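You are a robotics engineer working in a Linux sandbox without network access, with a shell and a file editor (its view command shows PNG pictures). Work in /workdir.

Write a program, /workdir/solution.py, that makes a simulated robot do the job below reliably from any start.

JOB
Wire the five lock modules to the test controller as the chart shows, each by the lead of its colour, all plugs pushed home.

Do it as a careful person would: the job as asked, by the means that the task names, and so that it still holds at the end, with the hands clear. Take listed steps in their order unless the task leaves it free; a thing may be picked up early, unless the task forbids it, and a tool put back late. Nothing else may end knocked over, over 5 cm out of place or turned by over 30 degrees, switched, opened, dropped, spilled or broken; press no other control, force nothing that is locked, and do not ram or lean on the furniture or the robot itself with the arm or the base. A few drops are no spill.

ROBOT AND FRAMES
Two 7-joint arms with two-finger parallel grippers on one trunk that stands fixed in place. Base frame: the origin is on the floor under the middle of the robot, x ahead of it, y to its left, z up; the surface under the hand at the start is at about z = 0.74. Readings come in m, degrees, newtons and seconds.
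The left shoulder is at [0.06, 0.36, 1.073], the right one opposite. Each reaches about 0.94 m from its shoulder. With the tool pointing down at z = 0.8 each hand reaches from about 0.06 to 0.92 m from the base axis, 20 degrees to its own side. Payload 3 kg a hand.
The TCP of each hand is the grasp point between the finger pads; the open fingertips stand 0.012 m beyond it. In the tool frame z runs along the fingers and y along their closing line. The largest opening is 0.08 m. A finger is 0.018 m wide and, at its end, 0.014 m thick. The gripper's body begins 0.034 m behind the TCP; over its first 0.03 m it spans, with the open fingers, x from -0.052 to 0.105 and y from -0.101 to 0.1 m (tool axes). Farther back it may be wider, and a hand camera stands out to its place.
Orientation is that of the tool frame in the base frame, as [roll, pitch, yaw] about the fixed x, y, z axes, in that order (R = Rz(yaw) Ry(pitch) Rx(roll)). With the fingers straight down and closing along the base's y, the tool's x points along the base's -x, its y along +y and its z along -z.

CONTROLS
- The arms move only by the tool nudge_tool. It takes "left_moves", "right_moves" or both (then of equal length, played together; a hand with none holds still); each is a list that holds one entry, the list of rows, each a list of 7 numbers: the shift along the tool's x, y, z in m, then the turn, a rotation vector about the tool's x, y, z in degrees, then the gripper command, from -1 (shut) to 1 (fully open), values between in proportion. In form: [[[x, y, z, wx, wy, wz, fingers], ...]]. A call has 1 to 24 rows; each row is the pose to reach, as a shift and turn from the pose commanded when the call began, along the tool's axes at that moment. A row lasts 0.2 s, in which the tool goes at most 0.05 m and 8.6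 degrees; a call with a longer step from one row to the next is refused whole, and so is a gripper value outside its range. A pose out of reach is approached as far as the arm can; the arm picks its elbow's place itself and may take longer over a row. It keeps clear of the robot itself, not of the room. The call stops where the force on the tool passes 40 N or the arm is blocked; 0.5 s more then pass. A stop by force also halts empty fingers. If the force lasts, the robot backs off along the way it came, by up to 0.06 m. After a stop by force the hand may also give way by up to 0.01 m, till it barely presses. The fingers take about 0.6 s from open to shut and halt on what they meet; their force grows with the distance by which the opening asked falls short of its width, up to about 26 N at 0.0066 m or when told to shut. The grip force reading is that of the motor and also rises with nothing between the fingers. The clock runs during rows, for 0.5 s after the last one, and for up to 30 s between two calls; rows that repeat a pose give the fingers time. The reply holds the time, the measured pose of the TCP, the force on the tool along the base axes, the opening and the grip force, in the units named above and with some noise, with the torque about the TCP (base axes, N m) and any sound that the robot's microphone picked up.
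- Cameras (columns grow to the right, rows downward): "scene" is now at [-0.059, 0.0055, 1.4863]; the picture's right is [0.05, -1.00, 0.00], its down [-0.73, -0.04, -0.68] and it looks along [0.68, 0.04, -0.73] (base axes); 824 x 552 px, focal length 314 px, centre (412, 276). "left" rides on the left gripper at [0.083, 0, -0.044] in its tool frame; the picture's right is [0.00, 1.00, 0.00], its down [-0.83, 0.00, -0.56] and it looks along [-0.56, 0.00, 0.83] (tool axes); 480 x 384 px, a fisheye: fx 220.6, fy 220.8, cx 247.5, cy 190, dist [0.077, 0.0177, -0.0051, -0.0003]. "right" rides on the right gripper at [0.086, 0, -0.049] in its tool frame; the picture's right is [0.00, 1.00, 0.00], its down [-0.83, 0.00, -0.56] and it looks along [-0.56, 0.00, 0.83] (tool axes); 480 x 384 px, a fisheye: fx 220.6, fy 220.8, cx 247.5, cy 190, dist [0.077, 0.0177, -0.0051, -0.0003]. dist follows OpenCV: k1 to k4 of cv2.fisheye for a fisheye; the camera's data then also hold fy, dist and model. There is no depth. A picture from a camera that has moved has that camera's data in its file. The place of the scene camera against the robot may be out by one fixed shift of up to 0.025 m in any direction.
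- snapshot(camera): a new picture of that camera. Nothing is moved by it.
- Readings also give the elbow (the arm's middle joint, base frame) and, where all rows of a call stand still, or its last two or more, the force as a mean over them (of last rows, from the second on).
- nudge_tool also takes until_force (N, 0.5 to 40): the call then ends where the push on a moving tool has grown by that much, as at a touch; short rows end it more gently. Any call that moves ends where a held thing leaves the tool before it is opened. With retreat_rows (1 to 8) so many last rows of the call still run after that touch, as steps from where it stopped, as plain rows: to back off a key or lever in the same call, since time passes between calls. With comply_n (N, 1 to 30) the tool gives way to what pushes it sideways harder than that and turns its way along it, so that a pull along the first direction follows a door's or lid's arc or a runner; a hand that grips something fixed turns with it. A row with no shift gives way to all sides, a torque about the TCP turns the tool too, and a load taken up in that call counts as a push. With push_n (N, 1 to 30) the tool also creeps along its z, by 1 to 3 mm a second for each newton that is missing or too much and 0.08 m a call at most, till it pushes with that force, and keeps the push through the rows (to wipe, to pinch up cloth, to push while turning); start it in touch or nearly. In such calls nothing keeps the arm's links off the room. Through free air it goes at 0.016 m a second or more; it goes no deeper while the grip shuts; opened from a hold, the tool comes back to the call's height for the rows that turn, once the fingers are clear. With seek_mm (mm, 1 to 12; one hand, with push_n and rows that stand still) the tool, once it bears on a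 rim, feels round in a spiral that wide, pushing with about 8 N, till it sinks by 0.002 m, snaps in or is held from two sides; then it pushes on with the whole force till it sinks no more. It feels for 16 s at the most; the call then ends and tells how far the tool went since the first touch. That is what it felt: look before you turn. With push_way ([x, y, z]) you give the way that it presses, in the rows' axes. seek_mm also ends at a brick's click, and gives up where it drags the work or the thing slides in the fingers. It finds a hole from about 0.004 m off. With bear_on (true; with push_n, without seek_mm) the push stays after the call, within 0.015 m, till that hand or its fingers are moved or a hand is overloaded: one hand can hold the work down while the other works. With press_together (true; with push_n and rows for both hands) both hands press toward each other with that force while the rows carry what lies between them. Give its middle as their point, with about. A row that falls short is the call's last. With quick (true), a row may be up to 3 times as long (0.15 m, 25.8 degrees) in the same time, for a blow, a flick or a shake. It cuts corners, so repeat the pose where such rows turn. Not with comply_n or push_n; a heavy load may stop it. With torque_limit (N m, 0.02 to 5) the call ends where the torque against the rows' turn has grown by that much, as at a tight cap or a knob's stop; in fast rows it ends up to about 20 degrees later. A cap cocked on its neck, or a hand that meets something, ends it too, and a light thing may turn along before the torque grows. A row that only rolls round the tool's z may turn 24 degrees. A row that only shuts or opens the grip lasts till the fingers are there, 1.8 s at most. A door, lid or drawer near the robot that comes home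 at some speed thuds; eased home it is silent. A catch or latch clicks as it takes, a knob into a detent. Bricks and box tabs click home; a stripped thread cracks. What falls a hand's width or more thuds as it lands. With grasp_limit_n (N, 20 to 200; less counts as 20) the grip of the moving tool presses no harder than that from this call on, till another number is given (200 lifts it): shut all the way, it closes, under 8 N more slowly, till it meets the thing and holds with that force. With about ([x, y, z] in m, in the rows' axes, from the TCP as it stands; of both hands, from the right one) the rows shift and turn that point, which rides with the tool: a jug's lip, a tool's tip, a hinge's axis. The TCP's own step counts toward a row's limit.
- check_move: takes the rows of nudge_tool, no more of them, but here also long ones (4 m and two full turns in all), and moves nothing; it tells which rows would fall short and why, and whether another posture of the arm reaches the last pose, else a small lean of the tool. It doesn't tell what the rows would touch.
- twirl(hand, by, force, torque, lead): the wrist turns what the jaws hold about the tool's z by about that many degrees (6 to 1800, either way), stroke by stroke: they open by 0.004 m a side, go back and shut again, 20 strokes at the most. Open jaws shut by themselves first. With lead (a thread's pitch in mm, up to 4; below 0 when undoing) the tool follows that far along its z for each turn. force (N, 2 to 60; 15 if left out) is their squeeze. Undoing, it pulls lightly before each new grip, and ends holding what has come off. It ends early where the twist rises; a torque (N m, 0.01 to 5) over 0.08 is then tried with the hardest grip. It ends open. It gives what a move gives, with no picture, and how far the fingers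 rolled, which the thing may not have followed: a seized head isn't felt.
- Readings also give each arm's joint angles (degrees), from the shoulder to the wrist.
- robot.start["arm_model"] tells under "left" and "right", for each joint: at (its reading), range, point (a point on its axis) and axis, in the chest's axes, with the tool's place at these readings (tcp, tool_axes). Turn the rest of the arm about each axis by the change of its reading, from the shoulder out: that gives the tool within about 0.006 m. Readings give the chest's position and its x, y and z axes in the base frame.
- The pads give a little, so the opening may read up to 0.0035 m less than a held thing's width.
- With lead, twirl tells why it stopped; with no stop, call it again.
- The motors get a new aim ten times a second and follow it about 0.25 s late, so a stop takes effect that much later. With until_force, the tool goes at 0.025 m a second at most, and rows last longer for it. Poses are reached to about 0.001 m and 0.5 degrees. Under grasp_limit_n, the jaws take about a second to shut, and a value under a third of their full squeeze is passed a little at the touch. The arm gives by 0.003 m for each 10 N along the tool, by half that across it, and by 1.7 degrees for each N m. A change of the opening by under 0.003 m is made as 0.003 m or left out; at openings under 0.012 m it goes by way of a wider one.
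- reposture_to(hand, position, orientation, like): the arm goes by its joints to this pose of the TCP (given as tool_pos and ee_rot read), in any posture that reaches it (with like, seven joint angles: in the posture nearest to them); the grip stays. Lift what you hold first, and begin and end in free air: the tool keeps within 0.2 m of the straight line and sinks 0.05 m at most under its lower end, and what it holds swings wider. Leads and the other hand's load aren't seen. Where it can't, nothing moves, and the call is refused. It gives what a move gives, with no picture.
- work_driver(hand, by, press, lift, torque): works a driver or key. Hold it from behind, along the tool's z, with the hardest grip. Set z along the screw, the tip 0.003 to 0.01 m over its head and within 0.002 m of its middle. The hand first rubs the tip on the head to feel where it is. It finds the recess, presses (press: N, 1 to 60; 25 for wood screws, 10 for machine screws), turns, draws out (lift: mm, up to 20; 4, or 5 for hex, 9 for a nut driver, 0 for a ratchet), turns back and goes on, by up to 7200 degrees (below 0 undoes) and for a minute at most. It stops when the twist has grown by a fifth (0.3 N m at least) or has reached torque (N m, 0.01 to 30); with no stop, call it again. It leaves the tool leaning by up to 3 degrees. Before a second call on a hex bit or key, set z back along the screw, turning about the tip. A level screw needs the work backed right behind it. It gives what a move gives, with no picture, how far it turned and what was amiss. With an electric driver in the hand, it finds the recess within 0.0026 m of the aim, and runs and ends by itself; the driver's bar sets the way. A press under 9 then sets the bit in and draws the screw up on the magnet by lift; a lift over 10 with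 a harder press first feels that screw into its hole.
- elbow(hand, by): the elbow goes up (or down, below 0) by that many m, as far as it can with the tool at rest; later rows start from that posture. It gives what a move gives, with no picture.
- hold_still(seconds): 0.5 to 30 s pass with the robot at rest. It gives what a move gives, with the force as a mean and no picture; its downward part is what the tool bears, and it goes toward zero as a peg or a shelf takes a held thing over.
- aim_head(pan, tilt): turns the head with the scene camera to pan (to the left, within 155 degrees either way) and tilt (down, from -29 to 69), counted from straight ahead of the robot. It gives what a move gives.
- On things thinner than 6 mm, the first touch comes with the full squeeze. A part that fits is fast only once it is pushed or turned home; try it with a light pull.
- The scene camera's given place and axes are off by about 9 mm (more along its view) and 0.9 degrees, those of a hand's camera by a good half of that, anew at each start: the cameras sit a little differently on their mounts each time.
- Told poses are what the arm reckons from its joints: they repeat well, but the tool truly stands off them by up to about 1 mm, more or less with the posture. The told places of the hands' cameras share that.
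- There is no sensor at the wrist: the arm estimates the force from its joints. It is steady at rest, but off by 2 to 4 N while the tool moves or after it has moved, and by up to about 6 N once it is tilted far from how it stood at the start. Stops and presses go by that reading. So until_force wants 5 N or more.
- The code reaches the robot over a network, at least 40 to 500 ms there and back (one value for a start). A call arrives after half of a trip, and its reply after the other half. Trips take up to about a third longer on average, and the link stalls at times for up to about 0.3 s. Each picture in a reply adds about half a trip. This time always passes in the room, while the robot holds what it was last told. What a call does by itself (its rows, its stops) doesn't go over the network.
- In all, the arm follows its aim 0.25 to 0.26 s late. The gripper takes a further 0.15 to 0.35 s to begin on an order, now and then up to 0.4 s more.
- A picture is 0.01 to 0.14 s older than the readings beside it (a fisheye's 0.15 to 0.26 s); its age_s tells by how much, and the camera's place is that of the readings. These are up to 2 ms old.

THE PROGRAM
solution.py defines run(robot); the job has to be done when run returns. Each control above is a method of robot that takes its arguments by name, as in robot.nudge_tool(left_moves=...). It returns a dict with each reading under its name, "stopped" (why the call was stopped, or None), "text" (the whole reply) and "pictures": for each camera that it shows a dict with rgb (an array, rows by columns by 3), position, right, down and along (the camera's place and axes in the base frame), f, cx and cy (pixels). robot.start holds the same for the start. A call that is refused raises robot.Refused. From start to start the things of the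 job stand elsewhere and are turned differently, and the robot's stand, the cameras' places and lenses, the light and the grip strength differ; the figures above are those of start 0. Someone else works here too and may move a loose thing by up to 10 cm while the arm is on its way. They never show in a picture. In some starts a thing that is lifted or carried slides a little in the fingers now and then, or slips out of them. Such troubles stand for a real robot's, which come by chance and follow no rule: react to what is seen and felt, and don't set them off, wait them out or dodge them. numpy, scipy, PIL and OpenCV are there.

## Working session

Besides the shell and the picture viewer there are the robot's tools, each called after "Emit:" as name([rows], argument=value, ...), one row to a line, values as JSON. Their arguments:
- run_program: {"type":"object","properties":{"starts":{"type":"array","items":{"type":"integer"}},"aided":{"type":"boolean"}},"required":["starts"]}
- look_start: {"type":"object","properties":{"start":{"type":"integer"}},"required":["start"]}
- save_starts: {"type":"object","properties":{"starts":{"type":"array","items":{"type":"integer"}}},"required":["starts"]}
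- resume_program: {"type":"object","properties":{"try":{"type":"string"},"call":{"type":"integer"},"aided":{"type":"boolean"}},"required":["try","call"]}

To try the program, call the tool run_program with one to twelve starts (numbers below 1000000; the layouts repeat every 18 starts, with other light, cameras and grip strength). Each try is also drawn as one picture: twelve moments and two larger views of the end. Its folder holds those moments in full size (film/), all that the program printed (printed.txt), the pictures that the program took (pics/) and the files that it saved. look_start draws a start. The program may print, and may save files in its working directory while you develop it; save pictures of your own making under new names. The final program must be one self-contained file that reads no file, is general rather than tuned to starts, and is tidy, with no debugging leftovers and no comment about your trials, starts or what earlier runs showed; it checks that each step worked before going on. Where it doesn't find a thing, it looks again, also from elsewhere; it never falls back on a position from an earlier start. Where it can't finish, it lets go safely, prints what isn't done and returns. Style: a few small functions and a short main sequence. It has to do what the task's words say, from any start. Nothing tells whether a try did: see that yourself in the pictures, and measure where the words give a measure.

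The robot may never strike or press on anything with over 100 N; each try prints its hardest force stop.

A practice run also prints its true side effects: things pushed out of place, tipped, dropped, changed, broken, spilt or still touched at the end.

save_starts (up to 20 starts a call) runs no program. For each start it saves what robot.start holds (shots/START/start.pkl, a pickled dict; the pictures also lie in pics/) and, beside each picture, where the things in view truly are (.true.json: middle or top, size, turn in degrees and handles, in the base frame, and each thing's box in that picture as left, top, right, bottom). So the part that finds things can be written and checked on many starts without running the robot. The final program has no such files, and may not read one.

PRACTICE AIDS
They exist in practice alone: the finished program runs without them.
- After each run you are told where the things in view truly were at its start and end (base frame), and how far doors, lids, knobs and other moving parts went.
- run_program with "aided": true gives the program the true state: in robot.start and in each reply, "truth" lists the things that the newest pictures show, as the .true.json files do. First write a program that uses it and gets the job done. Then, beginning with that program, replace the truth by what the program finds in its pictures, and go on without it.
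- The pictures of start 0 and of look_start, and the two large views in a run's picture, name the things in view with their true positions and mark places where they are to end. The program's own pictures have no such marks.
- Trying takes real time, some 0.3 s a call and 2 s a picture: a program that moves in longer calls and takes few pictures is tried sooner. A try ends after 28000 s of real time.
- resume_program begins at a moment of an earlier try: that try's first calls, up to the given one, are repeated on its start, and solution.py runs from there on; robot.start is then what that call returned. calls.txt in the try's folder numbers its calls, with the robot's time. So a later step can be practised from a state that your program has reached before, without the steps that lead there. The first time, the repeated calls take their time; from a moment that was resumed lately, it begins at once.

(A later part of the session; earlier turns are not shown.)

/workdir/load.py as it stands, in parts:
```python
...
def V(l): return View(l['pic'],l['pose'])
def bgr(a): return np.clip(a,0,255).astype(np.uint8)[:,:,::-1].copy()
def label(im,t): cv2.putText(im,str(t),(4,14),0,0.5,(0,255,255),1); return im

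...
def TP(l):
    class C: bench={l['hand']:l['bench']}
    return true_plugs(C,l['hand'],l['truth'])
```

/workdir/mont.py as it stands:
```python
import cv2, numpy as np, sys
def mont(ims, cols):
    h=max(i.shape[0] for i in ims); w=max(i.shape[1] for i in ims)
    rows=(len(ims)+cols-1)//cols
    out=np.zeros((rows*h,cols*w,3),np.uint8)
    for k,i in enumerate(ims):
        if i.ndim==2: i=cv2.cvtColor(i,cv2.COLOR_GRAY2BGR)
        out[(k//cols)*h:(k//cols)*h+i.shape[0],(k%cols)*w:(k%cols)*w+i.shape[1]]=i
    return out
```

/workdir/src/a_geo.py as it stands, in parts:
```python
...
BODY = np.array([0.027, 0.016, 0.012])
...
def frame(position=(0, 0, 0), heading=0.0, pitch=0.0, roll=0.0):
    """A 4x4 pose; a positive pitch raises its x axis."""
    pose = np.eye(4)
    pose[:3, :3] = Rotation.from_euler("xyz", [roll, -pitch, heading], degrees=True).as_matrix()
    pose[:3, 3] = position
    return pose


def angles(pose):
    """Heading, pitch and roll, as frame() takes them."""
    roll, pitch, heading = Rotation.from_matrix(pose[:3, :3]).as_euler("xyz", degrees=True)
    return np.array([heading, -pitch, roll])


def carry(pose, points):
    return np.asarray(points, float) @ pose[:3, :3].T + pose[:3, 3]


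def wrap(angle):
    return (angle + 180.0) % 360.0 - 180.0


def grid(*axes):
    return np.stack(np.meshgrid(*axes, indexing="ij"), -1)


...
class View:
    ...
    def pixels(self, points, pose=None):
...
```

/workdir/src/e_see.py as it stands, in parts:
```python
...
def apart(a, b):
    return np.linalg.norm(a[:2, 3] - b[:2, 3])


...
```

```bash
cd /workdir; cat src/d_cal.py src/e_see.py src/e_zfit.py
```

```text
# ---------------------------------------------------------------- calibration

def pad_points(cell, hand):
    y = cell.width(hand) / 2 + 0.0055
    return carry(cell.pose(hand), [[0.0007, y, -0.004], [0.0007, -y, -0.004]])


def find_pads(views, expected):
    """The pixels of the two pads, which alone are black in all the views, or None."""
    light = cv2.GaussianBlur(np.max([view.rgb.max(2) for view in views], 0), (0, 0), 0.7)
    found = []
    for u, v in views[-1].pixels(expected).astype(int):
        window = light[v - 55:v + 55, u - 45:u + 45]
        dark = np.percentile(window, 4)
        mask = ndimage.binary_opening(window < dark + 0.33 * (np.median(window) - dark), np.ones((3, 3)))
        blobs, _ = ndimage.label(mask)
        sizes = np.bincount(blobs[mask], minlength=2)
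        if not 650 < sizes.max() < 2200:
            return None
        found.append(np.array(ndimage.center_of_mass(blobs == sizes.argmax()))[::-1] + (u - 45, v - 55))
    return np.array(found)


def find_socket(view, name, reach=0.007):
    """The middle of an empty socket, in the plane of the rig's face, or None."""
    res, (width, height) = 0.0002, OPENING[SOCKETS[name][1]]
    points = socket_at(name) + grid([0.0], *(np.arange(-n, n + 1) * res for n in (
        round((reach + width / 2 + 0.002) / res), round((reach + height / 2 + 0.002) / res))))[0]
    light = np.log(view.sample(points).mean(2) + 4)
    model = np.zeros((round(width / res) + 20 | 1, round(height / res) + 20 | 1), np.float32)
    model[10:-10, 10:-10] = -1
    if SOCKETS[name][1] != "flat":
        model[np.linalg.norm(np.indices(model.shape) - len(model) // 2, axis=0) * res > width / 2] = 0
    match = cv2.matchTemplate(light, cv2.GaussianBlur(model, (0, 0), 2.5), cv2.TM_CCOEFF_NORMED)
    i, j = np.unravel_index(match.argmax(), match.shape)
    if match[i, j] < 0.65 or not (0 < i < match.shape[0] - 1 and 0 < j < match.shape[1] - 1):
        return None
    return points[i + model.shape[0] // 2, j + model.shape[1] // 2]


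def sockets_seen(view):
    """(view, name, pixel) of the empty sockets that are near and face the camera."""
    points = {name: find_socket(view, name) for name in SOCKETS if faces(view, name)}
    return [(view, name, view.pixels(point)) for name, point in points.items() if point is not None]


def adjust(cell, hand, pads, sockets):
    """Fits the camera's seat and the bench frame to the sightings; gives the error in pixels.

    pads is (view, base-frame points, pixels); sockets holds (view, name, pixel).
    """
    def misses(p):
        fix, bench = frame(p[:3], *p[3:6]), frame(p[6:9], p[9])
        view, points, pixels = pads
        errors = [view.pixels(points, told_pose(view.picture) @ fix) - pixels]
        errors += [v.pixels(carry(bench, socket_at(name)), told_pose(v.picture) @ fix) - pixel
                   for v, name, pixel in sockets]
        priors = [p[:3] / 0.02, p[3:6] / 0.5, (p[6:] - start[6:]) / [1, 1, np.inf, 100], [(p[8] - TABLE_Z) / 0.0012]]
        return np.concatenate([np.vstack(errors).ravel() / 0.5, *priors])

    start = np.concatenate([np.zeros(6), cell.bench[hand][:3, 3], angles(cell.bench[hand])[:1]])
    fit = least_squares(misses, start, loss="soft_l1", f_scale=2.0, x_scale=[0.002] * 3 + [1] * 3 + [0.002] * 3 + [1])
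    cell.lens_fix[hand], cell.bench[hand] = frame(fit.x[:3], *fit.x[3:6]), frame(fit.x[6:9], fit.x[9])
    return 0.5 * np.median(np.abs(fit.fun[:-11]))


def sight_pads(cell):
    """Each hand's pads as its camera shows them over several spots of the table."""
    views, pads = {hand: [] for hand in HANDS}, {}
    for x, y in ((-0.22, 0.22), (-0.17, 0.30), (-0.20, 0.38), (-0.15, 0.42)):
        cell.move({hand: [frame((x, side * y, 0.075), 0, -15)] for hand, side in HANDS.items()})
        for hand in HANDS:
            views[hand].append(cell.look(hand))
            points = pad_points(cell, hand)
            pixels = find_pads(views[hand], points)
            if len(views[hand]) > 1 and pixels is not None:
                pads[hand] = views[hand][-1], carry(cell.bench[hand], points), pixels
        if len(pads) == 2:
            return pads
    raise GiveUp("the cameras can't be calibrated")


def calibrate(cell):
    """Finds the rig, and where each hand's camera truly sits, from its pads and the sockets."""
    picture = cell.state["pictures"]["scene"]
    score, (x, y, heading) = rig_in_scene(View(picture, told_pose(picture)))
    dbg("scene", score, x, y, heading)
    cell.bench = {hand: frame((x, y, TABLE_Z), heading) for hand in HANDS}
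    pads, sockets = sight_pads(cell), {hand: [] for hand in HANDS}
    for hand in HANDS:
        adjust(cell, hand, pads[hand], [])
    for x, z, *ys in ((-0.11, 0.115, 0.14, -0.16), (-0.065, 0.075, 0.02, -0.26), (-0.065, 0.075, 0.21, -0.06)):
        cell.move({hand: [frame((x, y, z), 0, 27)] for hand, y in zip(HANDS, ys)})
        for hand in HANDS:
            view = cell.look(hand)
            if not sockets[hand]:
                correction = rig_from_hand(view)
                if correction is None:
                    continue
                cell.bench[hand] = cell.bench[hand] @ correction
                view.pose = cell.camera(hand, view.picture)
            sockets[hand] += sockets_seen(view)
            error = adjust(cell, hand, pads[hand], sockets[hand])
            dbg("cal", hand, len(sockets[hand]), error, cell.lens_fix[hand][:3, 3] * 1000, angles(cell.lens_fix[hand]), cell.bench[hand][:3, 3] * 1000, angles(cell.bench[hand])[0])


# ---------------------------------------------------------------- seeing the plugs

Plug = namedtuple("Plug", "colour pose view score socket", defaults=[None])
TOP_Z = 0.0105


@functools.cache
def top_kernel(res, heading):
    """A filter that answers to a plug's top face: strong inside, and weaker just outside."""
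    span = np.arange(-round(0.021 / res), round(0.021 / res) + 1) * res
    local = np.abs(carry(frame(heading=-heading), flat(span, span, 0))[..., :2]) - BODY[:2] / 2

    def within(x, y):
        return np.clip(((x, y) - local) / res + 0.5, 0, 1).prod(2)

    body, w = within(0, 0), 0.003
    parts = [(0.5, body), (0.5, body - within(-w, 0)), (0.5, body - within(0, -w)),
             (-0.5, within(w, 0) - body), (-0.5, within(0, w) - body)]
    return sum(weight * part / part.sum() for weight, part in parts).astype(np.float32)


def cable_behind(view, colour, pose):
    """How plainly a cable of that colour leaves the plug's rear."""
    strip = carry(pose, flat(-np.arange(0.016, 0.046, 0.001), np.arange(-0.015, 0.0151, 0.001), -0.001))
    seen = view.sample(strip, view.colours[colour])
    return (seen[:, 5:-5] - np.maximum(seen[:, :-10], seen[:, 10:])).max(1).mean()


def find_plugs(view, colour, xs, ys, res):
    """The plugs of a colour that lie on the table within those bounds, the plainest first."""
    points = flat(np.arange(*xs, res), np.arange(*ys, res), TOP_Z)
    on_table = (points[..., 0] < -0.006) | (points[..., 1] > 0.295) | (points[..., 1] < -0.371)
    seen = view.sample(points, view.colours[colour]) * on_table
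    scores = np.array([cv2.filter2D(seen, -1, top_kernel(res, heading), borderType=cv2.BORDER_CONSTANT)
                       for heading in range(0, 180, 10)])
    best, found = scores.max(0), []
    while best.max() > (0.7 if colour == "white" else 0.55):
        i, j = np.unravel_index(best.argmax(), best.shape)
        k = scores[:, i, j].argmax()
        before, peak, after = scores[[k - 1, k, (k + 1) % 18], i, j]
        heading = 10 * k + 5 * (before - after) / (before - 2 * peak + after - 1e-9)
        pose = max((frame((*points[i, j, :2], BODY[2] / 2), heading + turn) for turn in (0, 180)),
                   key=lambda pose: cable_behind(view, colour, pose))
        found.append(Plug(colour, pose, view, peak))
        best[np.linalg.norm(points - points[i, j], axis=2) < 0.02] = 0
    return found


def apart(a, b):
    return np.linalg.norm(a[:2, 3] - b[:2, 3])


def survey(cell, done, attempt):
    """The loose plugs, each with the socket that it is to go in; attempt varies the viewpoint."""
    x, y, z = ((-0.10, 0.20, 0.21), (-0.13, 0.30, 0.18), (-0.10, 0.14, 0.17))[attempt % 3]
    cell.fingers = dict.fromkeys(HANDS, SIDE_OPENING)
    if not cell.move({hand: [frame((x, side * y - 0.02, z), 0, -15)] for hand, side in HANDS.items()}):
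        return []
    views, plugs = [cell.look(hand) for hand in HANDS], []
    for colour, sockets in WIRING.items():
        sockets = [name for name in sockets if name not in done]
        seen = [plug for view, ys in zip(views, ((-0.06, 0.55), (-0.57, 0.02))) if sockets
                for plug in find_plugs(view, colour, (-0.31, 0.04), ys, 0.0015)]
        seen.sort(key=lambda plug: -plug.score)
        seen = [a for k, a in enumerate(seen) if all(apart(a.pose, b.pose) > 0.015 for b in seen[:k])]
        seen = sorted(seen[:len(sockets)], key=lambda plug: -plug.pose[1, 3])
        if len(seen) == 1 and seen[0].pose[1, 3] < -0.04:
            sockets = sockets[-1:]
        plugs += [plug._replace(socket=name) for plug, name in zip(seen, sockets)]
    dbg_survey(cell, plugs, done)
    return plugs


def clutter(plug, points):
    """Whether another lead shows at each of these points."""
    others = [m > 0.35 for colour, m in plug.view.colours.items() if colour != plug.colour]
    return plug.view.sample(points, np.any(others, 0).astype(np.float32))


def body_edges(size):
    """Pairs of points on either side of the edges that a camera behind and above a plug sees."""
    a, b, c = size / 2
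    t, d = np.linspace(-1, 1, 6), 0.0005
    edges = [(flat([a], 0.7 * b * t, c), (0, 0, d)), (flat([-a], 0.7 * b * t, c), (0, 0, d)),
             (flat([-a], [-0.8 * b, -0.7 * b, -0.6 * b, 0.6 * b, 0.7 * b, 0.8 * b], -c), (0, 0, d))]
    for y in (-b, b):
        edges += [(flat(0.7 * a * t, [y], c), (0, d, 0)), (grid([-a], [y], 0.7 * c * t), (0, d, 0))]
    return np.array([[points.reshape(-1, 3) + side * np.array(across) for points, across in edges] for side in (1, -1)])


def fit_edges(view, pose, size, reach=(0.012, 0.005, 21)):
    """The pose, slid and pitched from the given one, whose edges the view shows best; and how well."""
    image = np.log(cv2.GaussianBlur(view.rgb, (0, 0), 0.5) + 10)
    edges, weights = body_edges(size), np.array([2, 2, 1.5, 0.7, 0.7, 0.7, 0.7])
    x = z = pitch = 0.0
    for (dx, dz, dp), steps in ((reach, (13, 26, 15)), ((0.002, 0.0008, 3), (9, 11, 7))):
        slides = grid(x + np.linspace(-dx, dx, steps[0]), [0], z + np.linspace(-dz, dz, steps[1])).reshape(-1, 1, 3)
        pitches = pitch + np.linspace(-dp, dp, steps[2])
        scores = []
        for p in pitches:
            seen = view.sample(carry(pose, slides + carry(frame(pitch=p), edges.reshape(-1, 3))), image)
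            seen = seen.reshape(len(slides), *edges.shape)
            contrast = np.linalg.norm((seen[:, 0] - seen[:, 1]).mean(2), axis=2)
            scores.append(np.tanh(contrast / 0.6) @ weights / weights.sum())
        i, j = np.unravel_index(np.argmax(scores), np.shape(scores))
        (x, _, z), pitch = slides[j, 0], pitches[i]
    return pose @ frame((x, 0, z), 0, pitch), scores[i][j]
```

```bash
cd /workdir; cat src/f_plan.py src/g_do.py src/dev.py src/z_run.py
```

```text
# ---------------------------------------------------------------- planning

# A side grip holds a plug as it goes into a socket. Its fingers may come down off the plug, at
# entry, and slide to it, brushing other cables aside. An end grip only serves to lay it elsewhere.
Grip = namedtuple("Grip", "cost hand pose entry opening kind plugs_in")
SIDE_TILT, SIDE_OPENING = 12, 0.024
END_TILT, END_OPENING = 22, 0.036


def grip_pose(plug_pose, turn, tilt, gap, shift=0.0):
    """The hand over a lying plug, with that gap between its fingertips and the table."""
    x, y, _ = carry(plug_pose, (shift, 0, 0))
    tips = frame((x, y, gap + 0.009 * np.sin(np.radians(tilt))), angles(plug_pose)[0] + turn, tilt)
    return tips @ frame((0, 0, 0.012))


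def reaches(cell, hand, pose):
    wrist = carry(cell.bench[hand] @ pose, (0, 0, 0.207))[:2] - (0.06, 0.36 * HANDS[hand])
    twist = HANDS[hand] * (angles(pose)[0] - np.degrees(np.arctan2(wrist[1], wrist[0])))
    return np.linalg.norm(wrist) < 0.775 and -170 < twist < 140 and abs(angles(pose)[0]) < 165


@functools.cache
def hand_outline(opening):
    fingers = [(x, side * (opening / 2 + y), z) for x in (-0.009, 0.009) for side in (-1, 1)
               for y, z in ((0, -0.012), (0.014, -0.012), (0.014, 0.004), (0.022, 0.012), (0.035, 0.022))]
    parts = [flat([-0.021, 0.021], np.linspace(-0.102, 0.102, 21), 0.034), flat([0.055], [-0.018, 0.018], 0.043),
             flat([-0.115, -0.072], [-0.02, 0.02], 0.04), np.array(fingers)]
    return np.vstack([part.reshape(-1, 3) for part in parts])


def is_clear(pose, opening, done, margin=0.004):
    """Whether the hand would be clear of the rig and of the plugs that are in it."""
    x, y, z = carry(pose, hand_outline(opening)).T
    x, at_rig = x + margin, (y > -0.366 - margin) & (y < 0.29 + margin)
    height = np.select([x > 0.08, at_rig & (x > 0.044), at_rig & (x > 0.025), at_rig & (x > 0)], [1, 0.18, 0.095, 0.072])
    for name in done:
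        height = np.maximum(height, 0.044 * ((x > -0.037) & (np.abs(y - SOCKETS[name][0]) < 0.008 + margin)))
    return bool((z > height).all())


def serves(cell, hand, socket):
    return reaches(cell, hand, frame(socket_at(socket) + (-0.012, 0, 0.01), 0, SIDE_TILT))


def on_plugs(points, plugs):
    """Whether any of the points lies over one of the plugs."""
    return any((np.abs(carry(inv(plug.pose), points)[..., :2]) < BODY[:2] / 2 + 0.001).all(-1).any() for plug in plugs)


def under_hand(pose, opening):
    """Points on the table between the fingers and under them."""
    level = frame((*carry(pose, (0, 0, -0.012))[:2], 0.008), angles(pose)[0])
    along, out = np.arange(-0.010, 0.0101, 0.002), opening / 2 + np.arange(0, 0.0141, 0.002)
    between = np.arange(-opening / 2 + 0.003, opening / 2 - 0.002, 0.002)
    return carry(level, flat(along, between, 0)), carry(level, flat(along, np.r_[-out, out], 0))


def grips(cell, plug, plugs, done, tried):
    """The ways to take a plug, the cheapest first."""
    others, found = [other for other in plugs if other.socket != plug.socket], []
    ways = [(0, entry) for entry in (0, 0.012, -0.012, 0.024, -0.024, 0.036)] + [(90, 0), (-90, 0), (180, 0)]
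    for turn, entry in ways:
        tilt, opening, gap = (END_TILT, END_OPENING, 0.006) if abs(turn) == 90 else (SIDE_TILT, SIDE_OPENING, 0.003)
        _, under = under_hand(grip_pose(plug.pose, turn, tilt, gap), opening)
        beside = clutter(plug, under).mean()
        gap = max(gap, 0.005 * (beside > 0.02))
        pose, start = (grip_pose(plug.pose, turn, tilt, gap, shift - 0.001 * (turn == 0)) for shift in (0, entry))
        if not all(is_clear(p, opening, done) for p in (pose, start)):
            continue
        between, landing = under_hand(start, opening)
        cost = (12 * min(clutter(plug, between).mean(), 0.12) + 1.5 * clutter(plug, landing).mean() + 8 * abs(entry)
                + 3 * on_plugs(landing, others) + 0.8 * on_plugs(under, others) + 0.7 * tried[plug.socket, turn, entry])
        for hand, side in HANDS.items():
            plugs_in = turn == 0 and serves(cell, hand, plug.socket)
            if reaches(cell, hand, pose) and reaches(cell, hand, start):
                across = 0.1 * (side * (plug.pose[1, 3] + SOCKETS[plug.socket][0] + 0.04) < 0)
                found.append(Grip(cost + across + (not plugs_in), hand, pose, start, opening, (turn, entry), plugs_in))
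    return sorted(found, key=lambda grip: grip.cost)


def overstretch(plug, pose, plugs):
    """By how much the lead would fall short with this plug at that pose."""
    name, = set(WIRING[plug.colour]) - {plug.socket}
    loose = [other.pose for other in plugs if other.socket == name]
    if loose:
        return max(apart(pose, loose[0]) - 0.53, 0)
    return max(apart(pose, frame(socket_at(name) - (0.06, 0, 0))) - 0.41, 0)


def in_lane(position, socket):
    return position[0] > -0.17 and abs(position[1] - SOCKETS[socket][0]) < 0.045


def choose(cell, plugs, done, tried):
    """The plug to take next and its grip: an easy one, whose cable will cover no loose plug."""
    options = []
    for plug in plugs:
        covers = sum(in_lane(other.pose[:3, 3], plug.socket) for other in plugs if other is not plug)
        drag = overstretch(plug, frame(socket_at(plug.socket)) @ frame((-0.1, 0, 0)), plugs)
        options += [(grip.cost + 1.2 * covers + 10 * drag + 0.5 * (drag > 0) + abs(plug.pose[1, 3] + 0.04), plug, grip)
                    for grip in grips(cell, plug, plugs, done, tried)[:1]]
    dbg_options(options)
    return min(options, key=lambda option: option[0])[1:] if options else (None, None)


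def free_spot(cell, hand, plug, held, plugs, done):
    """A pose of the hand that lays the plug where a side grip can take it to its socket."""
    others = [other for other in plugs if other.socket != plug.socket]
    takers = [taker for taker in HANDS if serves(cell, taker, plug.socket)]
    heading, spots = np.clip(angles(plug.pose)[0], -90, 90), []
    for x, y, _ in flat(np.arange(-0.24, -0.12, 0.01), plug.pose[1, 3] + np.arange(-0.3, 0.3, 0.015), 0).reshape(-1, 3):
        spot = frame((x, y, BODY[2] / 2), heading)
        next_grip = grip_pose(spot, 0, SIDE_TILT, 0.003)
        if abs(y) > 0.46 or not (reaches(cell, hand, spot @ inv(held)) and is_clear(next_grip, SIDE_OPENING, done, 0.025)):
            continue
        bed, room = (carry(spot, flat(np.arange(-a, a, 0.002), np.arange(-b, b, 0.002), -0.002))
                     for a, b in ((0.022, 0.012), (0.035, 0.034)))
        cost = (8 * clutter(plug, bed).mean() + 3 * clutter(plug, room).mean() + 3 * on_plugs(room, others)
                + 3 * apart(spot, plug.pose) + 30 * overstretch(plug, spot, plugs)
                + 5 * (not any(reaches(cell, taker, frame((0, 0.03 * HANDS[hand], 0)) @ next_grip) for taker in takers)))
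        spots.append((cost, spot))
    return min(spots, key=lambda spot: spot[0], default=(0, plug.pose))[1] @ inv(held)


# ---------------------------------------------------------------- handling

CARRY_Z = 0.07


def at_height(pose, z):
    return raised(pose, z - pose[2, 3])


def look_closely(cell, hand, plug, heading):
    """The plug as seen from just above it, or None; the other hand makes way."""
    x, y = plug.pose[:2, 3]
    idle, = HANDS.keys() - {hand}
    aside = frame((-0.2, HANDS[idle] * max(0.3, HANDS[idle] * y + 0.45, HANDS[idle] * SOCKETS[plug.socket][0] + 0.45), 0.22))
    if not cell.move({hand: [frame((min(x, -0.03), y, 0.10), heading, 4)], idle: [aside]}):
        return None
    seen = find_plugs(cell.look(hand), plug.colour, (x - 0.045, x + 0.045), (y - 0.045, y + 0.045), 0.0005)
    seen = [new for new in seen if apart(new.pose, plug.pose) < 0.025]
    dbg_close(cell, hand, plug, seen)
    return seen[0]._replace(socket=plug.socket) if seen else None


def take(cell, plug, grip):
    """Grips and lifts the plug; gives its pose in the hand, or None."""
    hand = grip.hand
    cell.fingers[hand] = grip.opening
    if not cell.move({hand: [raised(grip.entry, 0.05), raised(grip.entry, 0.016)]}, step=0.03):
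        return None
    cell.move({hand: [grip.entry, grip.pose]}, step=0.003, until_force=10)
    dbg("down", (cell.pose(hand)[:3, 3] - grip.pose[:3, 3]) * 1000)
    if apart(cell.pose(hand), grip.pose) > 0.005 or cell.pose(hand)[2, 3] > grip.pose[2, 3] + 0.004:
        return None
    wanted = BODY[0] if grip.opening == END_OPENING else BODY[1] - 0.001
    width = cell.grip(hand, 0.0)
    dbg("width", width)
    if abs(width - wanted) > 0.0017:
        return None
    here = cell.pose(hand)
    level = frame(here[:3, 3], angles(here)[0])
    centre = carry(level, carry(inv(level), plug.pose[:3, 3]) * (1, 0, 1))
    held = inv(here) @ frame(centre, angles(here)[0] - grip.kind[0])
    return held if cell.move({hand: [at_height(here, 0.045)]}, step=0.015) and holds(cell, hand) else None


def holds(cell, hand):
    return cell.width(hand) > 0.009


def lay(cell, hand, pose):
    here = cell.pose(hand)
    if cell.move({hand: [at_height(here, CARRY_Z), at_height(pose, CARRY_Z), raised(pose, 0.015)]}, step=0.03):
        cell.move({hand: [raised(pose, 0.002)]}, step=0.003, until_force=8)


def let_go(cell, hand):
    """Opens the fingers a little and draws the hand up and away from the rig."""
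    if cell.fingers[hand] == 0:
        cell.grip(hand, max(cell.width(hand) + 0.009, SIDE_OPENING))
    here = cell.pose(hand)
    clear = frame((min(here[0, 3] - 0.005, -0.06), here[1, 3], max(here[2, 3], 0.11)), *angles(here))
    cell.move({hand: [frame((-0.004, 0, 0.025)) @ here, clear]})


def plug_in(cell, hand, plug, held):
    """Carries the plug to its socket and pushes it home; whether it snapped in."""
    def before(gap):
        return frame(socket_at(plug.socket) - (BODY[0] / 2 + gap, 0, 0)) @ inv(held)

    path = [at_height(cell.pose(hand), CARRY_Z), at_height(before(0.05), CARRY_Z)]
    for attempt in range(3):
        if not (cell.move({hand: [*path, raised(before(0.032), -0.003)]}, step=0.03) and holds(cell, hand)):
            return False
        path = []
        view = cell.look(hand)
        dbg_held(cell, hand, plug, held, view)
        pin = PIN[SOCKETS[plug.socket][1]]
        if not cell.move({hand: [before(pin + 0.005)]}, step=0.008):
            return False
        forward = (cell.pose(hand) @ TURN_OVER)[0, :3]
        cell.sounds = ""
        cell.nudge({hand: [np.eye(4)] * 2}, push_n=30, push_way=forward.tolist(), seek_mm=4)
        short = -BODY[0] / 2 - (cell.pose(hand) @ held)[0, 3]
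        dbg("pushed", plug.socket, "short", short * 1000, cell.sounds, cell.width(hand))
        if "snap" in cell.sounds:
            return True
        cell.shift(hand, (-0.02, 0, 0))
    return False


def move_plug(cell, plug, grip, plugs, done, tried):
    """Takes a plug to its socket or, failing that, to a better place on the table."""
    hand = grip.hand
    seen = look_closely(cell, hand, plug, angles(grip.pose)[0])
    options = [g for g in grips(cell, seen, plugs, done, tried) if g.hand == hand] if seen else []
    grip = options[0] if options else grip
    tried[(plug.socket, *grip.kind)] += 1
    dbg("grip", plug.socket, hand, grip.kind, grip.cost, grip.plugs_in)
    held = take(cell, seen, grip) if options else None
    if held is not None:
        if grip.plugs_in and plug_in(cell, hand, plug, held):
            done.add(plug.socket)
        elif holds(cell, hand):
            spot = free_spot(cell, hand, plug._replace(pose=seen.pose), held, plugs, done)
            dbg("lay", (spot @ held)[:3, 3], angles(spot @ held)[0])
            lay(cell, hand, spot)
    let_go(cell, hand)


def wire(cell, done):
    tried, misses = Counter(), 0
    for _ in range(MAX_STEPS):
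        if len(done) == len(SOCKETS):
            return
        plugs = survey(cell, done, misses)
        plug, grip = choose(cell, plugs, done, tried)
        if plug is None:
            misses += 1
            if misses > 3:
                raise GiveUp("no plug can be taken")
        else:
            move_plug(cell, plug, grip, plugs, done, tried)

import pickle, os
LOG = []
CELL = []
def fmt(a):
    if isinstance(a, np.ndarray): return np.array2string(np.round(a, 4 if np.abs(a).max(initial=0) < 1.5 else 1), separator=',', suppress_small=True).replace(' ', '').replace('\n', '')
    if isinstance(a, (float, np.floating)): return '%.4g' % a
    return str(a)
LINES = []
def dbg(*a):
    line = ' '.join(['[%5.1f]' % (CELL[0].state['time'] if CELL else 0), *[fmt(x) for x in a]])
    LINES.append(line)
    if not CELL or a[0] == 'DONE': print(line)
def hook(cell):
    CELL.append(cell); cell.truth = []
    look = cell.look
    def look2(hand):
        import sys
        view = look(hand)
        f = sys._getframe(1)
        tag = f.f_code.co_name if not f.f_code.co_name.startswith('<') else f.f_back.f_code.co_name
        LOG.append(dict(hand=hand, tag=tag, pic=view.picture, pose=view.pose.copy(), grip=cell.pose(hand), width=cell.width(hand), bench=cell.bench[hand].copy(), time=cell.state['time'], truth=cell.truth))
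        view.k = len(LOG) - 1
        return view
    cell.look = look2
    class Spy:
        def __init__(s, r): s.r = r; s.n = 0
        def __getattr__(s, name):
            a = getattr(s.r, name)
            if not callable(a) or name == 'Refused': return a
            def call(**kw):
                r = a(**kw); s.n += 1
                if name == 'snapshot': cell.truth = r.get('truth', [])
                if r.get('stopped') or r.get('heard'):
                    dbg('   call', s.n, name, str(r.get('stopped'))[:110], r.get('heard', ''), [v for k, v in r.items() if 'first touch' in k])
                return r
            return call
    cell.robot = Spy(cell.robot)
def true_plugs(cell, hand, truth=None):
    out = []
    for t in (cell.truth if truth is None else truth):
        if t['name'].endswith('plug'):
            col = t['name'].split()[0]
            p = inv(cell.bench[hand]) @ frame(t['centre'], t['yaw'] + 90, t['tilt'] - 90)
            out.append((col, p @ frame((-0.002 if col == 'green' else 0, 0, 0))))
    return out
def save_log():
    pickle.dump(LOG, open('log.pkl', 'wb')); open('log.txt', 'w').write('\n'.join(LINES) + '\n')
def nearest_true(cell, hand, colour, pose, truth=None):
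    P = [p for c, p in true_plugs(cell, hand, truth) if c == colour]
    return min(P, key=lambda p: apart(p, pose)) if P else None
def perr(pose, true):
    if true is None: return '?'
    d = inv(frame(true[:3, 3], angles(true)[0])) @ pose
    return '(%.1f %.1f %.1f h%.0f p%.0f)' % (*(d[:3, 3] * 1000), angles(d)[0], angles(true)[1])
def dbg_survey(cell, plugs, done):
    out = []
    for p in plugs:
        l = LOG[p.view.k]; t = nearest_true(cell, l['hand'], p.colour, p.pose, l['truth'])
        bad = t is not None and (apart(t, p.pose) > 0.006 or abs(wrap(angles(t)[0] - angles(p.pose)[0])) > 20)
        out.append('%s:%.0f,%.0f,%.0f/%.1f%s' % (p.socket, *(p.pose[:2, 3] * 1000), angles(p.pose)[0], p.score, '!BAD' + perr(p.pose, t) if bad else ''))
    dbg('survey #%d' % (len(LOG) - 2), 'MISSING' if len(plugs) + len(done) < 10 else '', *out)
def dbg_options(options):
    dbg('  opts', *['%s:%.1f%s' % (p.socket, c, '' if g.plugs_in else 'r') for c, p, g in sorted(options, key=lambda o: o[0])])
def dbg_close(cell, hand, plug, seen):
    dbg('close #%d' % (len(LOG) - 1), plug.socket, *(['%.2f' % seen[0].score, perr(seen[0].pose, nearest_true(cell, hand, plug.colour, seen[0].pose))] if seen else ['NOT SEEN']))
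def dbg_held(cell, hand, plug, held, view):
    LOG[-1].update(held=held, colour=plug.colour, socket=plug.socket)
    p = cell.pose(hand) @ held
    dbg('held #%d' % (len(LOG) - 1), perr(p, nearest_true(cell, hand, plug.colour, p)))


MAX_STEPS = 22


def run(robot):
    cell, done = Cell(robot), set()
    hook(cell)
    try:
        calibrate(cell)
        wire(cell, done)
        survey(cell, done, 0)
    except GiveUp as reason:
        print("Stopped:", reason)
    finally:
        dbg("DONE", len(done), sorted(SOCKETS.keys() - done))
        save_log()
```

```bash
cd /workdir; cat load.py mk.py brief.py pushes.py t9.py; ls runs; ls runs/009_start4 | head -30
```

```text
import pickle,glob,sys
from mont import mont
for f in sorted(glob.glob('src/[a-y]_*.py')): exec(open(f).read())
exec(open('src/dev.py').read())
def L(run): return pickle.load(open(f'runs/{run}/log.pkl','rb'))
def V(l): return View(l['pic'],l['pose'])
def bgr(a): return np.clip(a,0,255).astype(np.uint8)[:,:,::-1].copy()
def label(im,t): cv2.putText(im,str(t),(4,14),0,0.5,(0,255,255),1); return im

def L2(run): return pickle.load(open(f'runs/{run}/log2.pkl','rb'))
def TP(l):
    class C: bench={l['hand']:l['bench']}
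    return true_plugs(C,l['hand'],l['truth'])
# usage: mk.py run test.py -> solution.py with that run's calibration
exec(open('load.py').read())
g=L(sys.argv[1]); B={};F={}
for l in g: B[l['hand']]=l['bench'].tolist(); F[l['hand']]=(inv(inv(l['bench'])@told_pose(l['pic']))@l['pose']).tolist()
src=''.join(open(f).read() for f in sorted(glob.glob('src/[a-y]_*.py')))+open('src/dev.py').read()
src+=f'''
MAX_STEPS=22
def restore(robot):
    cell=Cell(robot); hook(cell)
    cell.bench={{h:np.array(v) for h,v in {B}.items()}}; cell.lens_fix={{h:np.array(v) for h,v in {F}.items()}}
    cell.fingers={{h:(0.0 if cell.state[h+'_grip_force']>8 else cell.width(h)) for h in HANDS}}
    return cell
'''+open(sys.argv[2]).read()
open('solution.py','w').write(src)
import sys,re
L=open(f'runs/{sys.argv[1]}/log.txt').read().split('\n'); t0=float(sys.argv[2]) if len(sys.argv)>2 else 0; t1=float(sys.argv[3]) if len(sys.argv)>3 else 1e9
line=''
for l in L:
    if not l: continue
    t=float(l[1:l.index(']')]); b=l[l.index(']')+1:].strip()
    if not t0<=t<=t1 or b.startswith(('opts','cal ','scene','hand rig')) or 'it sank' in b: continue
    if b.startswith('survey'):
        if line: print(line)
        line='%3.0f %s%s'%(t,b.split()[1],' MISSING' if 'MISSING' in b else ''); continue
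    b=re.sub(r'(\d+\.\d{3})\d+',r'\1',b)
    if b.startswith('down'):
        d=eval(b[5:]); b='' if max(map(abs,d))<1.5 else 'down '+str([round(x,1) for x in d])
    b=b.replace('close ','').replace('nudge_tool stopped in ','').replace('True','').replace('False','RELOC')
    if b.startswith('grip'): b=' '.join(b.split()[2:])
    if b: line+=' | '+b[:130]
print(line)
import sys,re,glob
for f in sorted(glob.glob(f'runs/{sys.argv[1]}_*/log.txt')):
    L=open(f).read().split('\n'); print(f); held=call=''; t0=0
    for l in L:
        if ' held #' in l: held=l.split('held')[1]; call=''; t0=float(l[1:6])
        if '   call' in l: call=re.sub(r'.*\(\w+ hand\): ','',l); call=call[:14]+' '+call[call.find('[['):]
        if ' grip ' in l: hand=l.split('grip')[1].split()[1][0]
        if 'pushed' in l: print(' ',hand,l.split('pushed')[1].replace('short',''),'|',held,call,'%.0fs'%(float(l[1:6])-t0))
exec(open('load.py').read())
H=pickle.load(open('held009.pkl','rb')); rng=np.random.default_rng(0); E=[]; ims=[]
t0=time.time()
for s,k,l in H:
    v=V(l); p=l['grip']@l['held']
    t=min([q for c,q in TP(l) if c==l['colour']],key=lambda q:apart(q,p))
    if abs(wrap(angles(t)[0]-angles(p)[0]))>90: t=t@frame(heading=180)
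    start=p@frame((rng.uniform(-.004,.004),0,rng.uniform(-.002,.002)),0,rng.uniform(-8,8))
    f,sc=fit_edges(v,start,BODY)
    d=(f[:3,3]-t[:3,3])*1000; dp=angles(f)[1]-angles(t)[1]; E.append([*d,dp,sc])
    if abs(dp)>3 or abs(d[0])>3 or abs(d[2])>2.5:
        print(s,k,l['socket'],fmt(d),round(dp,1),round(sc,2),'true pitch',round(angles(t)[1]))
        u0,v0=v.pixels(p[:3,3]).astype(int)
        im=cv2.resize(bgr(v.rgb[v0-45:v0+45,u0-40:u0+40]),None,fx=3,fy=3,interpolation=cv2.INTER_CUBIC)
        for q in v.pixels(carry(f,body_edges(BODY).mean(0).reshape(-1,3))): cv2.circle(im,(int((q[0]-u0+40.5)*3),int((q[1]-v0+45.5)*3)),1,(255,0,255),-1)
        ims.append(label(im,f'{s} {k}'))
E=np.array(E); print(len(E),np.round(np.median(E,0),2),np.round(E.std(0),2),E[:,4].min(),(time.time()-t0)/len(E))
if ims: cv2.imwrite('v/a.png',mont(ims[:10],5))
002_start0
003_start0
004_start0
005_start0
006_start0
007_start0
008_start14
008_start16
008_start4
008_start5
009_start0
009_start14
009_start16
009_start4
009_start5
009_start9
010_start9
calls.txt
film
film.png
log.pkl
log.txt
pics
printed.txt
solution.py
```

View /workdir/start0/pics/000_scene.png

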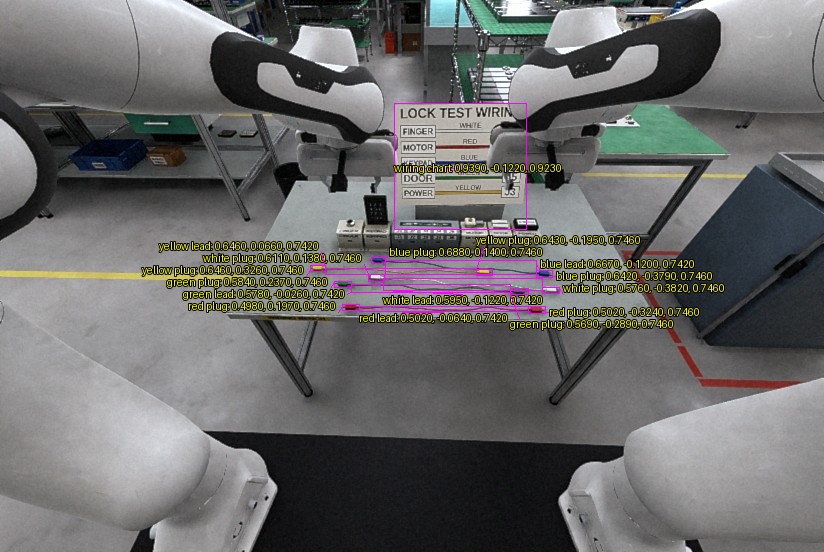

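```bash
cd /workdir; python3 pushes.py 009; cat > t10.py <<'E'
exec(open('load.py').read())
H=pickle.load(open('held009.pkl','rb')); ims=[]
sel=list(range(0,59,3))
for i in sel:
    s,k,l=H[i]
    v=V(l); p=l['grip']@l['held']
    t=min([q for c,q in TP(l) if c==l['colour']],key=lambda q:apart(q,p))
    if abs(wrap(angles(t)[0]-angles(p)[0]))>90: t=t@frame(heading=180)
    u0,v0=v.pixels(p[:3,3]).astype(int)
    im=cv2.resize(bgr(v.rgb[v0-45:v0+45,u0-40:u0+40]),None,fx=3.5,fy=3.5,interpolation=cv2.INTER_CUBIC)
    for q in v.pixels(carry(t,grid([-1,1],[-1,1],[-1,1]).reshape(-1,3)*BODY/2)): cv2.circle(im,(int((q[0]-u0+40.5)*3.5),int((q[1]-v0+45.5)*3.5)),1,(255,0,255),-1)
    ims.append(label(im,f'{s} {k} p{angles(t)[1]:.0f}'))
cv2.imwrite('v/a.png',mont(ims,5))
E
python3 t10.py
```

```text
runs/009_start0/log.txt
  r  J2  0.1377 snap 0.015 |  #13 (0.4 -0.9 0.1 h1 p-0) it sank and be [[0.0071, 0.0001, 0.0009]] 6s
  r  DOOR  0.02849 snap 0.015 |  #17 (-0.2 -0.2 -1.0 h1 p-0) it sank and be [[0.0105, 0.0, 0.0]] 6s
  l  J1  -1.778 snap 0.0147 |  #21 (-0.4 0.2 1.0 h-1 p-0) it sank and be [[0.0111, -0.0005, 0.0013]] 6s
  r  J5  -0.1653 snap 0.015 |  #25 (-0.7 -0.4 0.5 h-0 p1) it sank and be [[0.0138, 0.0009, 0.0009]] 6s
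  l  J3  4.108  0.015 |  #29 (0.2 -0.5 0.6 h-1 p-0)  19s
  l  J3  2.055  0.015 |  #30 (-0.6 0.3 1.4 h0 p-4) it sank and be [[0.0084, -0.0013, 0.0041]] 8s
  l  J3  1.168 snap 0.015 |  #31 (-1.3 0.1 1.5 h0 p-1) it sank and be [[0.01, 0.0009, 0.0018]] 6s
  l  FINGER  -0.9503 snap 0.015 |  #35 (-0.0 -0.2 1.1 h-180 p-0) it sank and be [[0.0077, 0.0002, 0.0014]] 11s
  l  KEYPAD  -2.168 snap 0.0147 |  #42 (0.8 -0.3 0.3 h-0 p-2) it sank and be [[0.008, 0.0003, 0.0004]] 11s
  r  J4  3.084  0.0147 |  #49 (1.3 -1.1 -2.3 h1 p-0)  19s
  r  J4  -1.656 snap 0.0147 |  #50 (2.6 -1.1 1.1 h-2 p-4) it sank and be [[0.0103, 0.0003, 0.0044]] 8s
  r  POWER  -0.07554 snap 0.015 |  #57 (-0.1 -0.2 -0.4 h1 p-0) it sank and be [[0.0079, 0.0, 0.0]] 6s
  r  MOTOR  0.628 snap 0.015 |  #61 (-0.7 -0.2 -0.3 h1 p-0) it sank and be [[0.007, 0.0002, 0.0006]] 6s
runs/009_start14/log.txt
  l  J3  1.692 snap 0.0147 |  #13 (-3.0 0.8 -1.1 h-1 p3) it sank and be [[0.0081, 0.0005, 0.001]] 6s
  l  J5  -0.2177 snap 0.015 |  #17 (-0.3 0.6 -0.9 h-1 p-0) it sank and be [[0.0104, 0.0004, 0.0002]] 5s
  r  MOTOR  0.307 snap 0.015 |  #21 (1.4 0.7 0.2 h-0 p-0) it sank and be [[0.0087, -0.0002, 0.0006]] 5s
  r  J4  0.07246 snap 0.015 |  #28 (0.6 0.5 0.6 h0 p-0) it sank and be [[0.0082, -0.0005, 0.0024]] 13s
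  r  POWER  -4.22 snap 0.0147 |  #32 (0.5 -0.9 1.3 h180 p-0) it sank and be [[0.0134, 0.0, 0.001]] 7s
  r  DOOR  0.7044 snap 0.015 |  #36 (0.2 0.8 0.4 h0 p-0) it sank and be [[0.0103, -0.0003, 0.0007]] 6s
  r  J2  1.237 snap 0.015 |  #46 (-1.3 1.3 -0.2 h-0 p3) it sank and be [[0.0074, -0.0006, 0.002]] 12s
  r  FINGER  -3.836 snap 0.0147 |  #50 (1.4 0.0 1.1 h-1 p2) it sank and be [[0.0124, -0.0005, 0.0017]] 10s
  r  J1  -0.1078 snap 0.015 |  #54 (1.2 0.5 0.2 h-1 p-0) it sank and be [[0.0078, 0.0003, 0.0005]] 6s
runs/009_start16/log.txt
  l  KEYPAD  -0.644 snap 0.015 |  #13 (1.0 -0.2 0.4 h-1 p-0) it sank and be [[0.0082, -0.0004, 0.0003]] 13s
  l  J5  0.05976 snap 0.0147 |  #17 (-0.2 0.1 0.9 h-1 p-0) it sank and be [[0.0094, 0.0002, -0.0002]] 6s
  r  J4  -0.716 snap 0.0147 |  #24 (0.4 0.2 1.0 h-0 p-0) it sank and be [[0.0078, 0.0, 0.0001]] 6s
  l  J3  -0.3293 snap 0.0147 |  #34 (0.3 0.1 1.1 h0 p-0) it sank and be [[0.0079, 0.0, 0.0007]] 7s
runs/009_start4/log.txt
  l  J1  4.091  0.0145 |  #13 (-1.9 0.9 0.8 h0 p5)  20s
  l  J1  -5.1  0.0145 |  #14 (-0.7 1.2 2.0 h0 p-3) it sank and be [[0.0164, 0.0006, 0.0037]] 11s
  l  J1  -4.435  0.0145 |  #15 (7.2 1.2 1.6 h0 p5)  21s
  l  J1  0.9601 snap 0.0147 |  #19 (-1.6 0.9 -0.0 h-1 p1) it sank and be [[0.008, 0.0002, 0.0011]] 7s
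  r  MOTOR  3.832  0.0147 |  #23 (0.6 -0.7 0.3 h-0 p-0) it sank and be [[0.0043, 0.0003, 0.0023]] 12s
  r  MOTOR  0.03191 snap 0.0147 |  #24 (0.6 0.1 0.6 h-0 p-2) it sank and be [[0.0093, 0.0, 0.0016]] 7s
  r  J2  0.2351 snap 0.0147 |  #28 (0.6 0.0 0.3 h-0 p-0) it sank and be [[0.0071, -0.0001, 0.0004]] 8s
  l  J5  0.8931 snap 0.0147 |  #32 (-1.0 1.6 -0.2 h-1 p-0) it sank and be [[0.0102, 0.0001, 0.0006]] 6s
  l  J3  4.197  0.0147 |  #84 (0.7 2.1 -1.4 h-1 p-4) it sank and be [[0.0037, 0.001, 0.0018]] 18s
  l  J3  3.846  0.0147 |  #85 (-0.1 2.1 -0.7 h0 p-4) it sank and be [[0.0034, 0.001, 0.0022]] 19s
  l  J3  3.912  0.0147 |  #86 (0.7 2.3 -0.3 h0 p-5) it sank and be [[0.005, 0.0019, 0.0021]] 11s
runs/009_start5/log.txt
  l  J5  -0.1469 snap 0.0148 |  #13 (-0.3 -1.5 2.5 h-1 p-0) it sank and be [[0.01, 0.0001, 0.0007]] 7s
  r  MOTOR  0.2264 snap 0.0148 |  #17 (0.0 0.0 0.4 h1 p-0) it sank and be [[0.0084, 0.0, 0.0011]] 7s
  r  DOOR  0.09222 snap 0.0148 |  #21 (0.2 -0.2 0.3 h0 p-0) it sank and be [[0.0147, 0.0008, 0.0018]] 9s
  l  KEYPAD  -1.081 snap 0.0148 |  #28 (0.7 -1.0 0.3 h-0 p-7) it sank and be [[0.0086, 0.0008, 0.0002]] 8s
  r  J4  3.752  0.0148 |  #35 (1.1 -0.1 -2.0 h1 p-7) it sank and be [[0.0037, -0.0015, 0.0009]] 13s
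  r  J4  -0.1431 snap 0.0148 |  #36 (0.5 -0.6 -1.4 h-1 p-4) it sank and be [[0.0085, -0.0003, 0.0003]] 8s
  r  POWER  1.212 snap 0.0148 |  #40 (0.4 -0.5 -0.2 h0 p-0) it sank and be [[0.0077, 0.0001, 0.0002]] 7s
  l  FINGER  -6.964 snap 0.0146 |  #44 (0.5 0.1 2.0 h-0 p-2) it sank and be [[0.0157, 0.0007, 0.0005]] 8s
  l  J1  -1.008 snap 0.0148 |  #48 (0.2 -0.2 1.9 h-1 p-0) it sank and be [[0.0083, 0.0002, 0.0002]] 7s
  r  J2  0.1473 snap 0.0148 |  #55 (1.5 -0.5 -1.3 h1 p-4) it sank and be [[0.0093, 0.0007, 0.0006]] 7s
  l  J3  -0.6339 snap 0.0146 |  #67 (1.0 -0.9 2.1 h-1 p-0) it sank and be [[0.0093, -0.0006, 0.0017]] 8s
runs/009_start9/log.txt
  l  J5  0.8995 snap 0.0147 |  #13 (-0.3 -0.1 -0.2 h-0 p-0) it sank and be [[0.0094, 0.0002, 0.0003]] 6s
  r  J3  0.8064 snap 0.0146 |  #17 (1.6 -1.7 2.7 h-1 p-0) it sank and be [[0.0097, 0.0005, 0.0023]] 6s
  r  MOTOR  1.451 snap 0.0146 |  #21 (1.6 -1.0 1.3 h0 p-0) it sank and be [[0.0073, 0.0002, 0.0004]] 6s
  l  KEYPAD  0.5026 snap 0.0147 |  #28 (0.5 -0.7 0.8 h-0 p-0) it sank and be [[0.0074, -0.0001, 0.001]] 10s
  r  J2  37.25  0.0147 |  #38 (-0.3 0.7 1.1 h-0 p-0)  15s
  r  J2  35.93  0.0147 |  #39 (-0.2 0.8 1.4 h-1 p1)  12s
  r  J2  40.11  0.0147 |  #40 (-0.6 0.3 1.8 h0 p1)  19s
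  l  J1  4.407  0.0147 |  #66 (1.0 0.2 -0.1 h-1 p-0)  20s
  l  J1  0.3868 snap 0.0147 |  #67 (1.2 0.9 0.1 h0 p-1) it sank and be [[0.0077, 0.0003, 0.0013]] 11s
  r  DOOR  -0.679 snap 0.0146 |  #77 (2.8 -0.4 0.4 h1 p-0) it sank and be [[0.0113, 0.0001, 0.0006]] 6s
```

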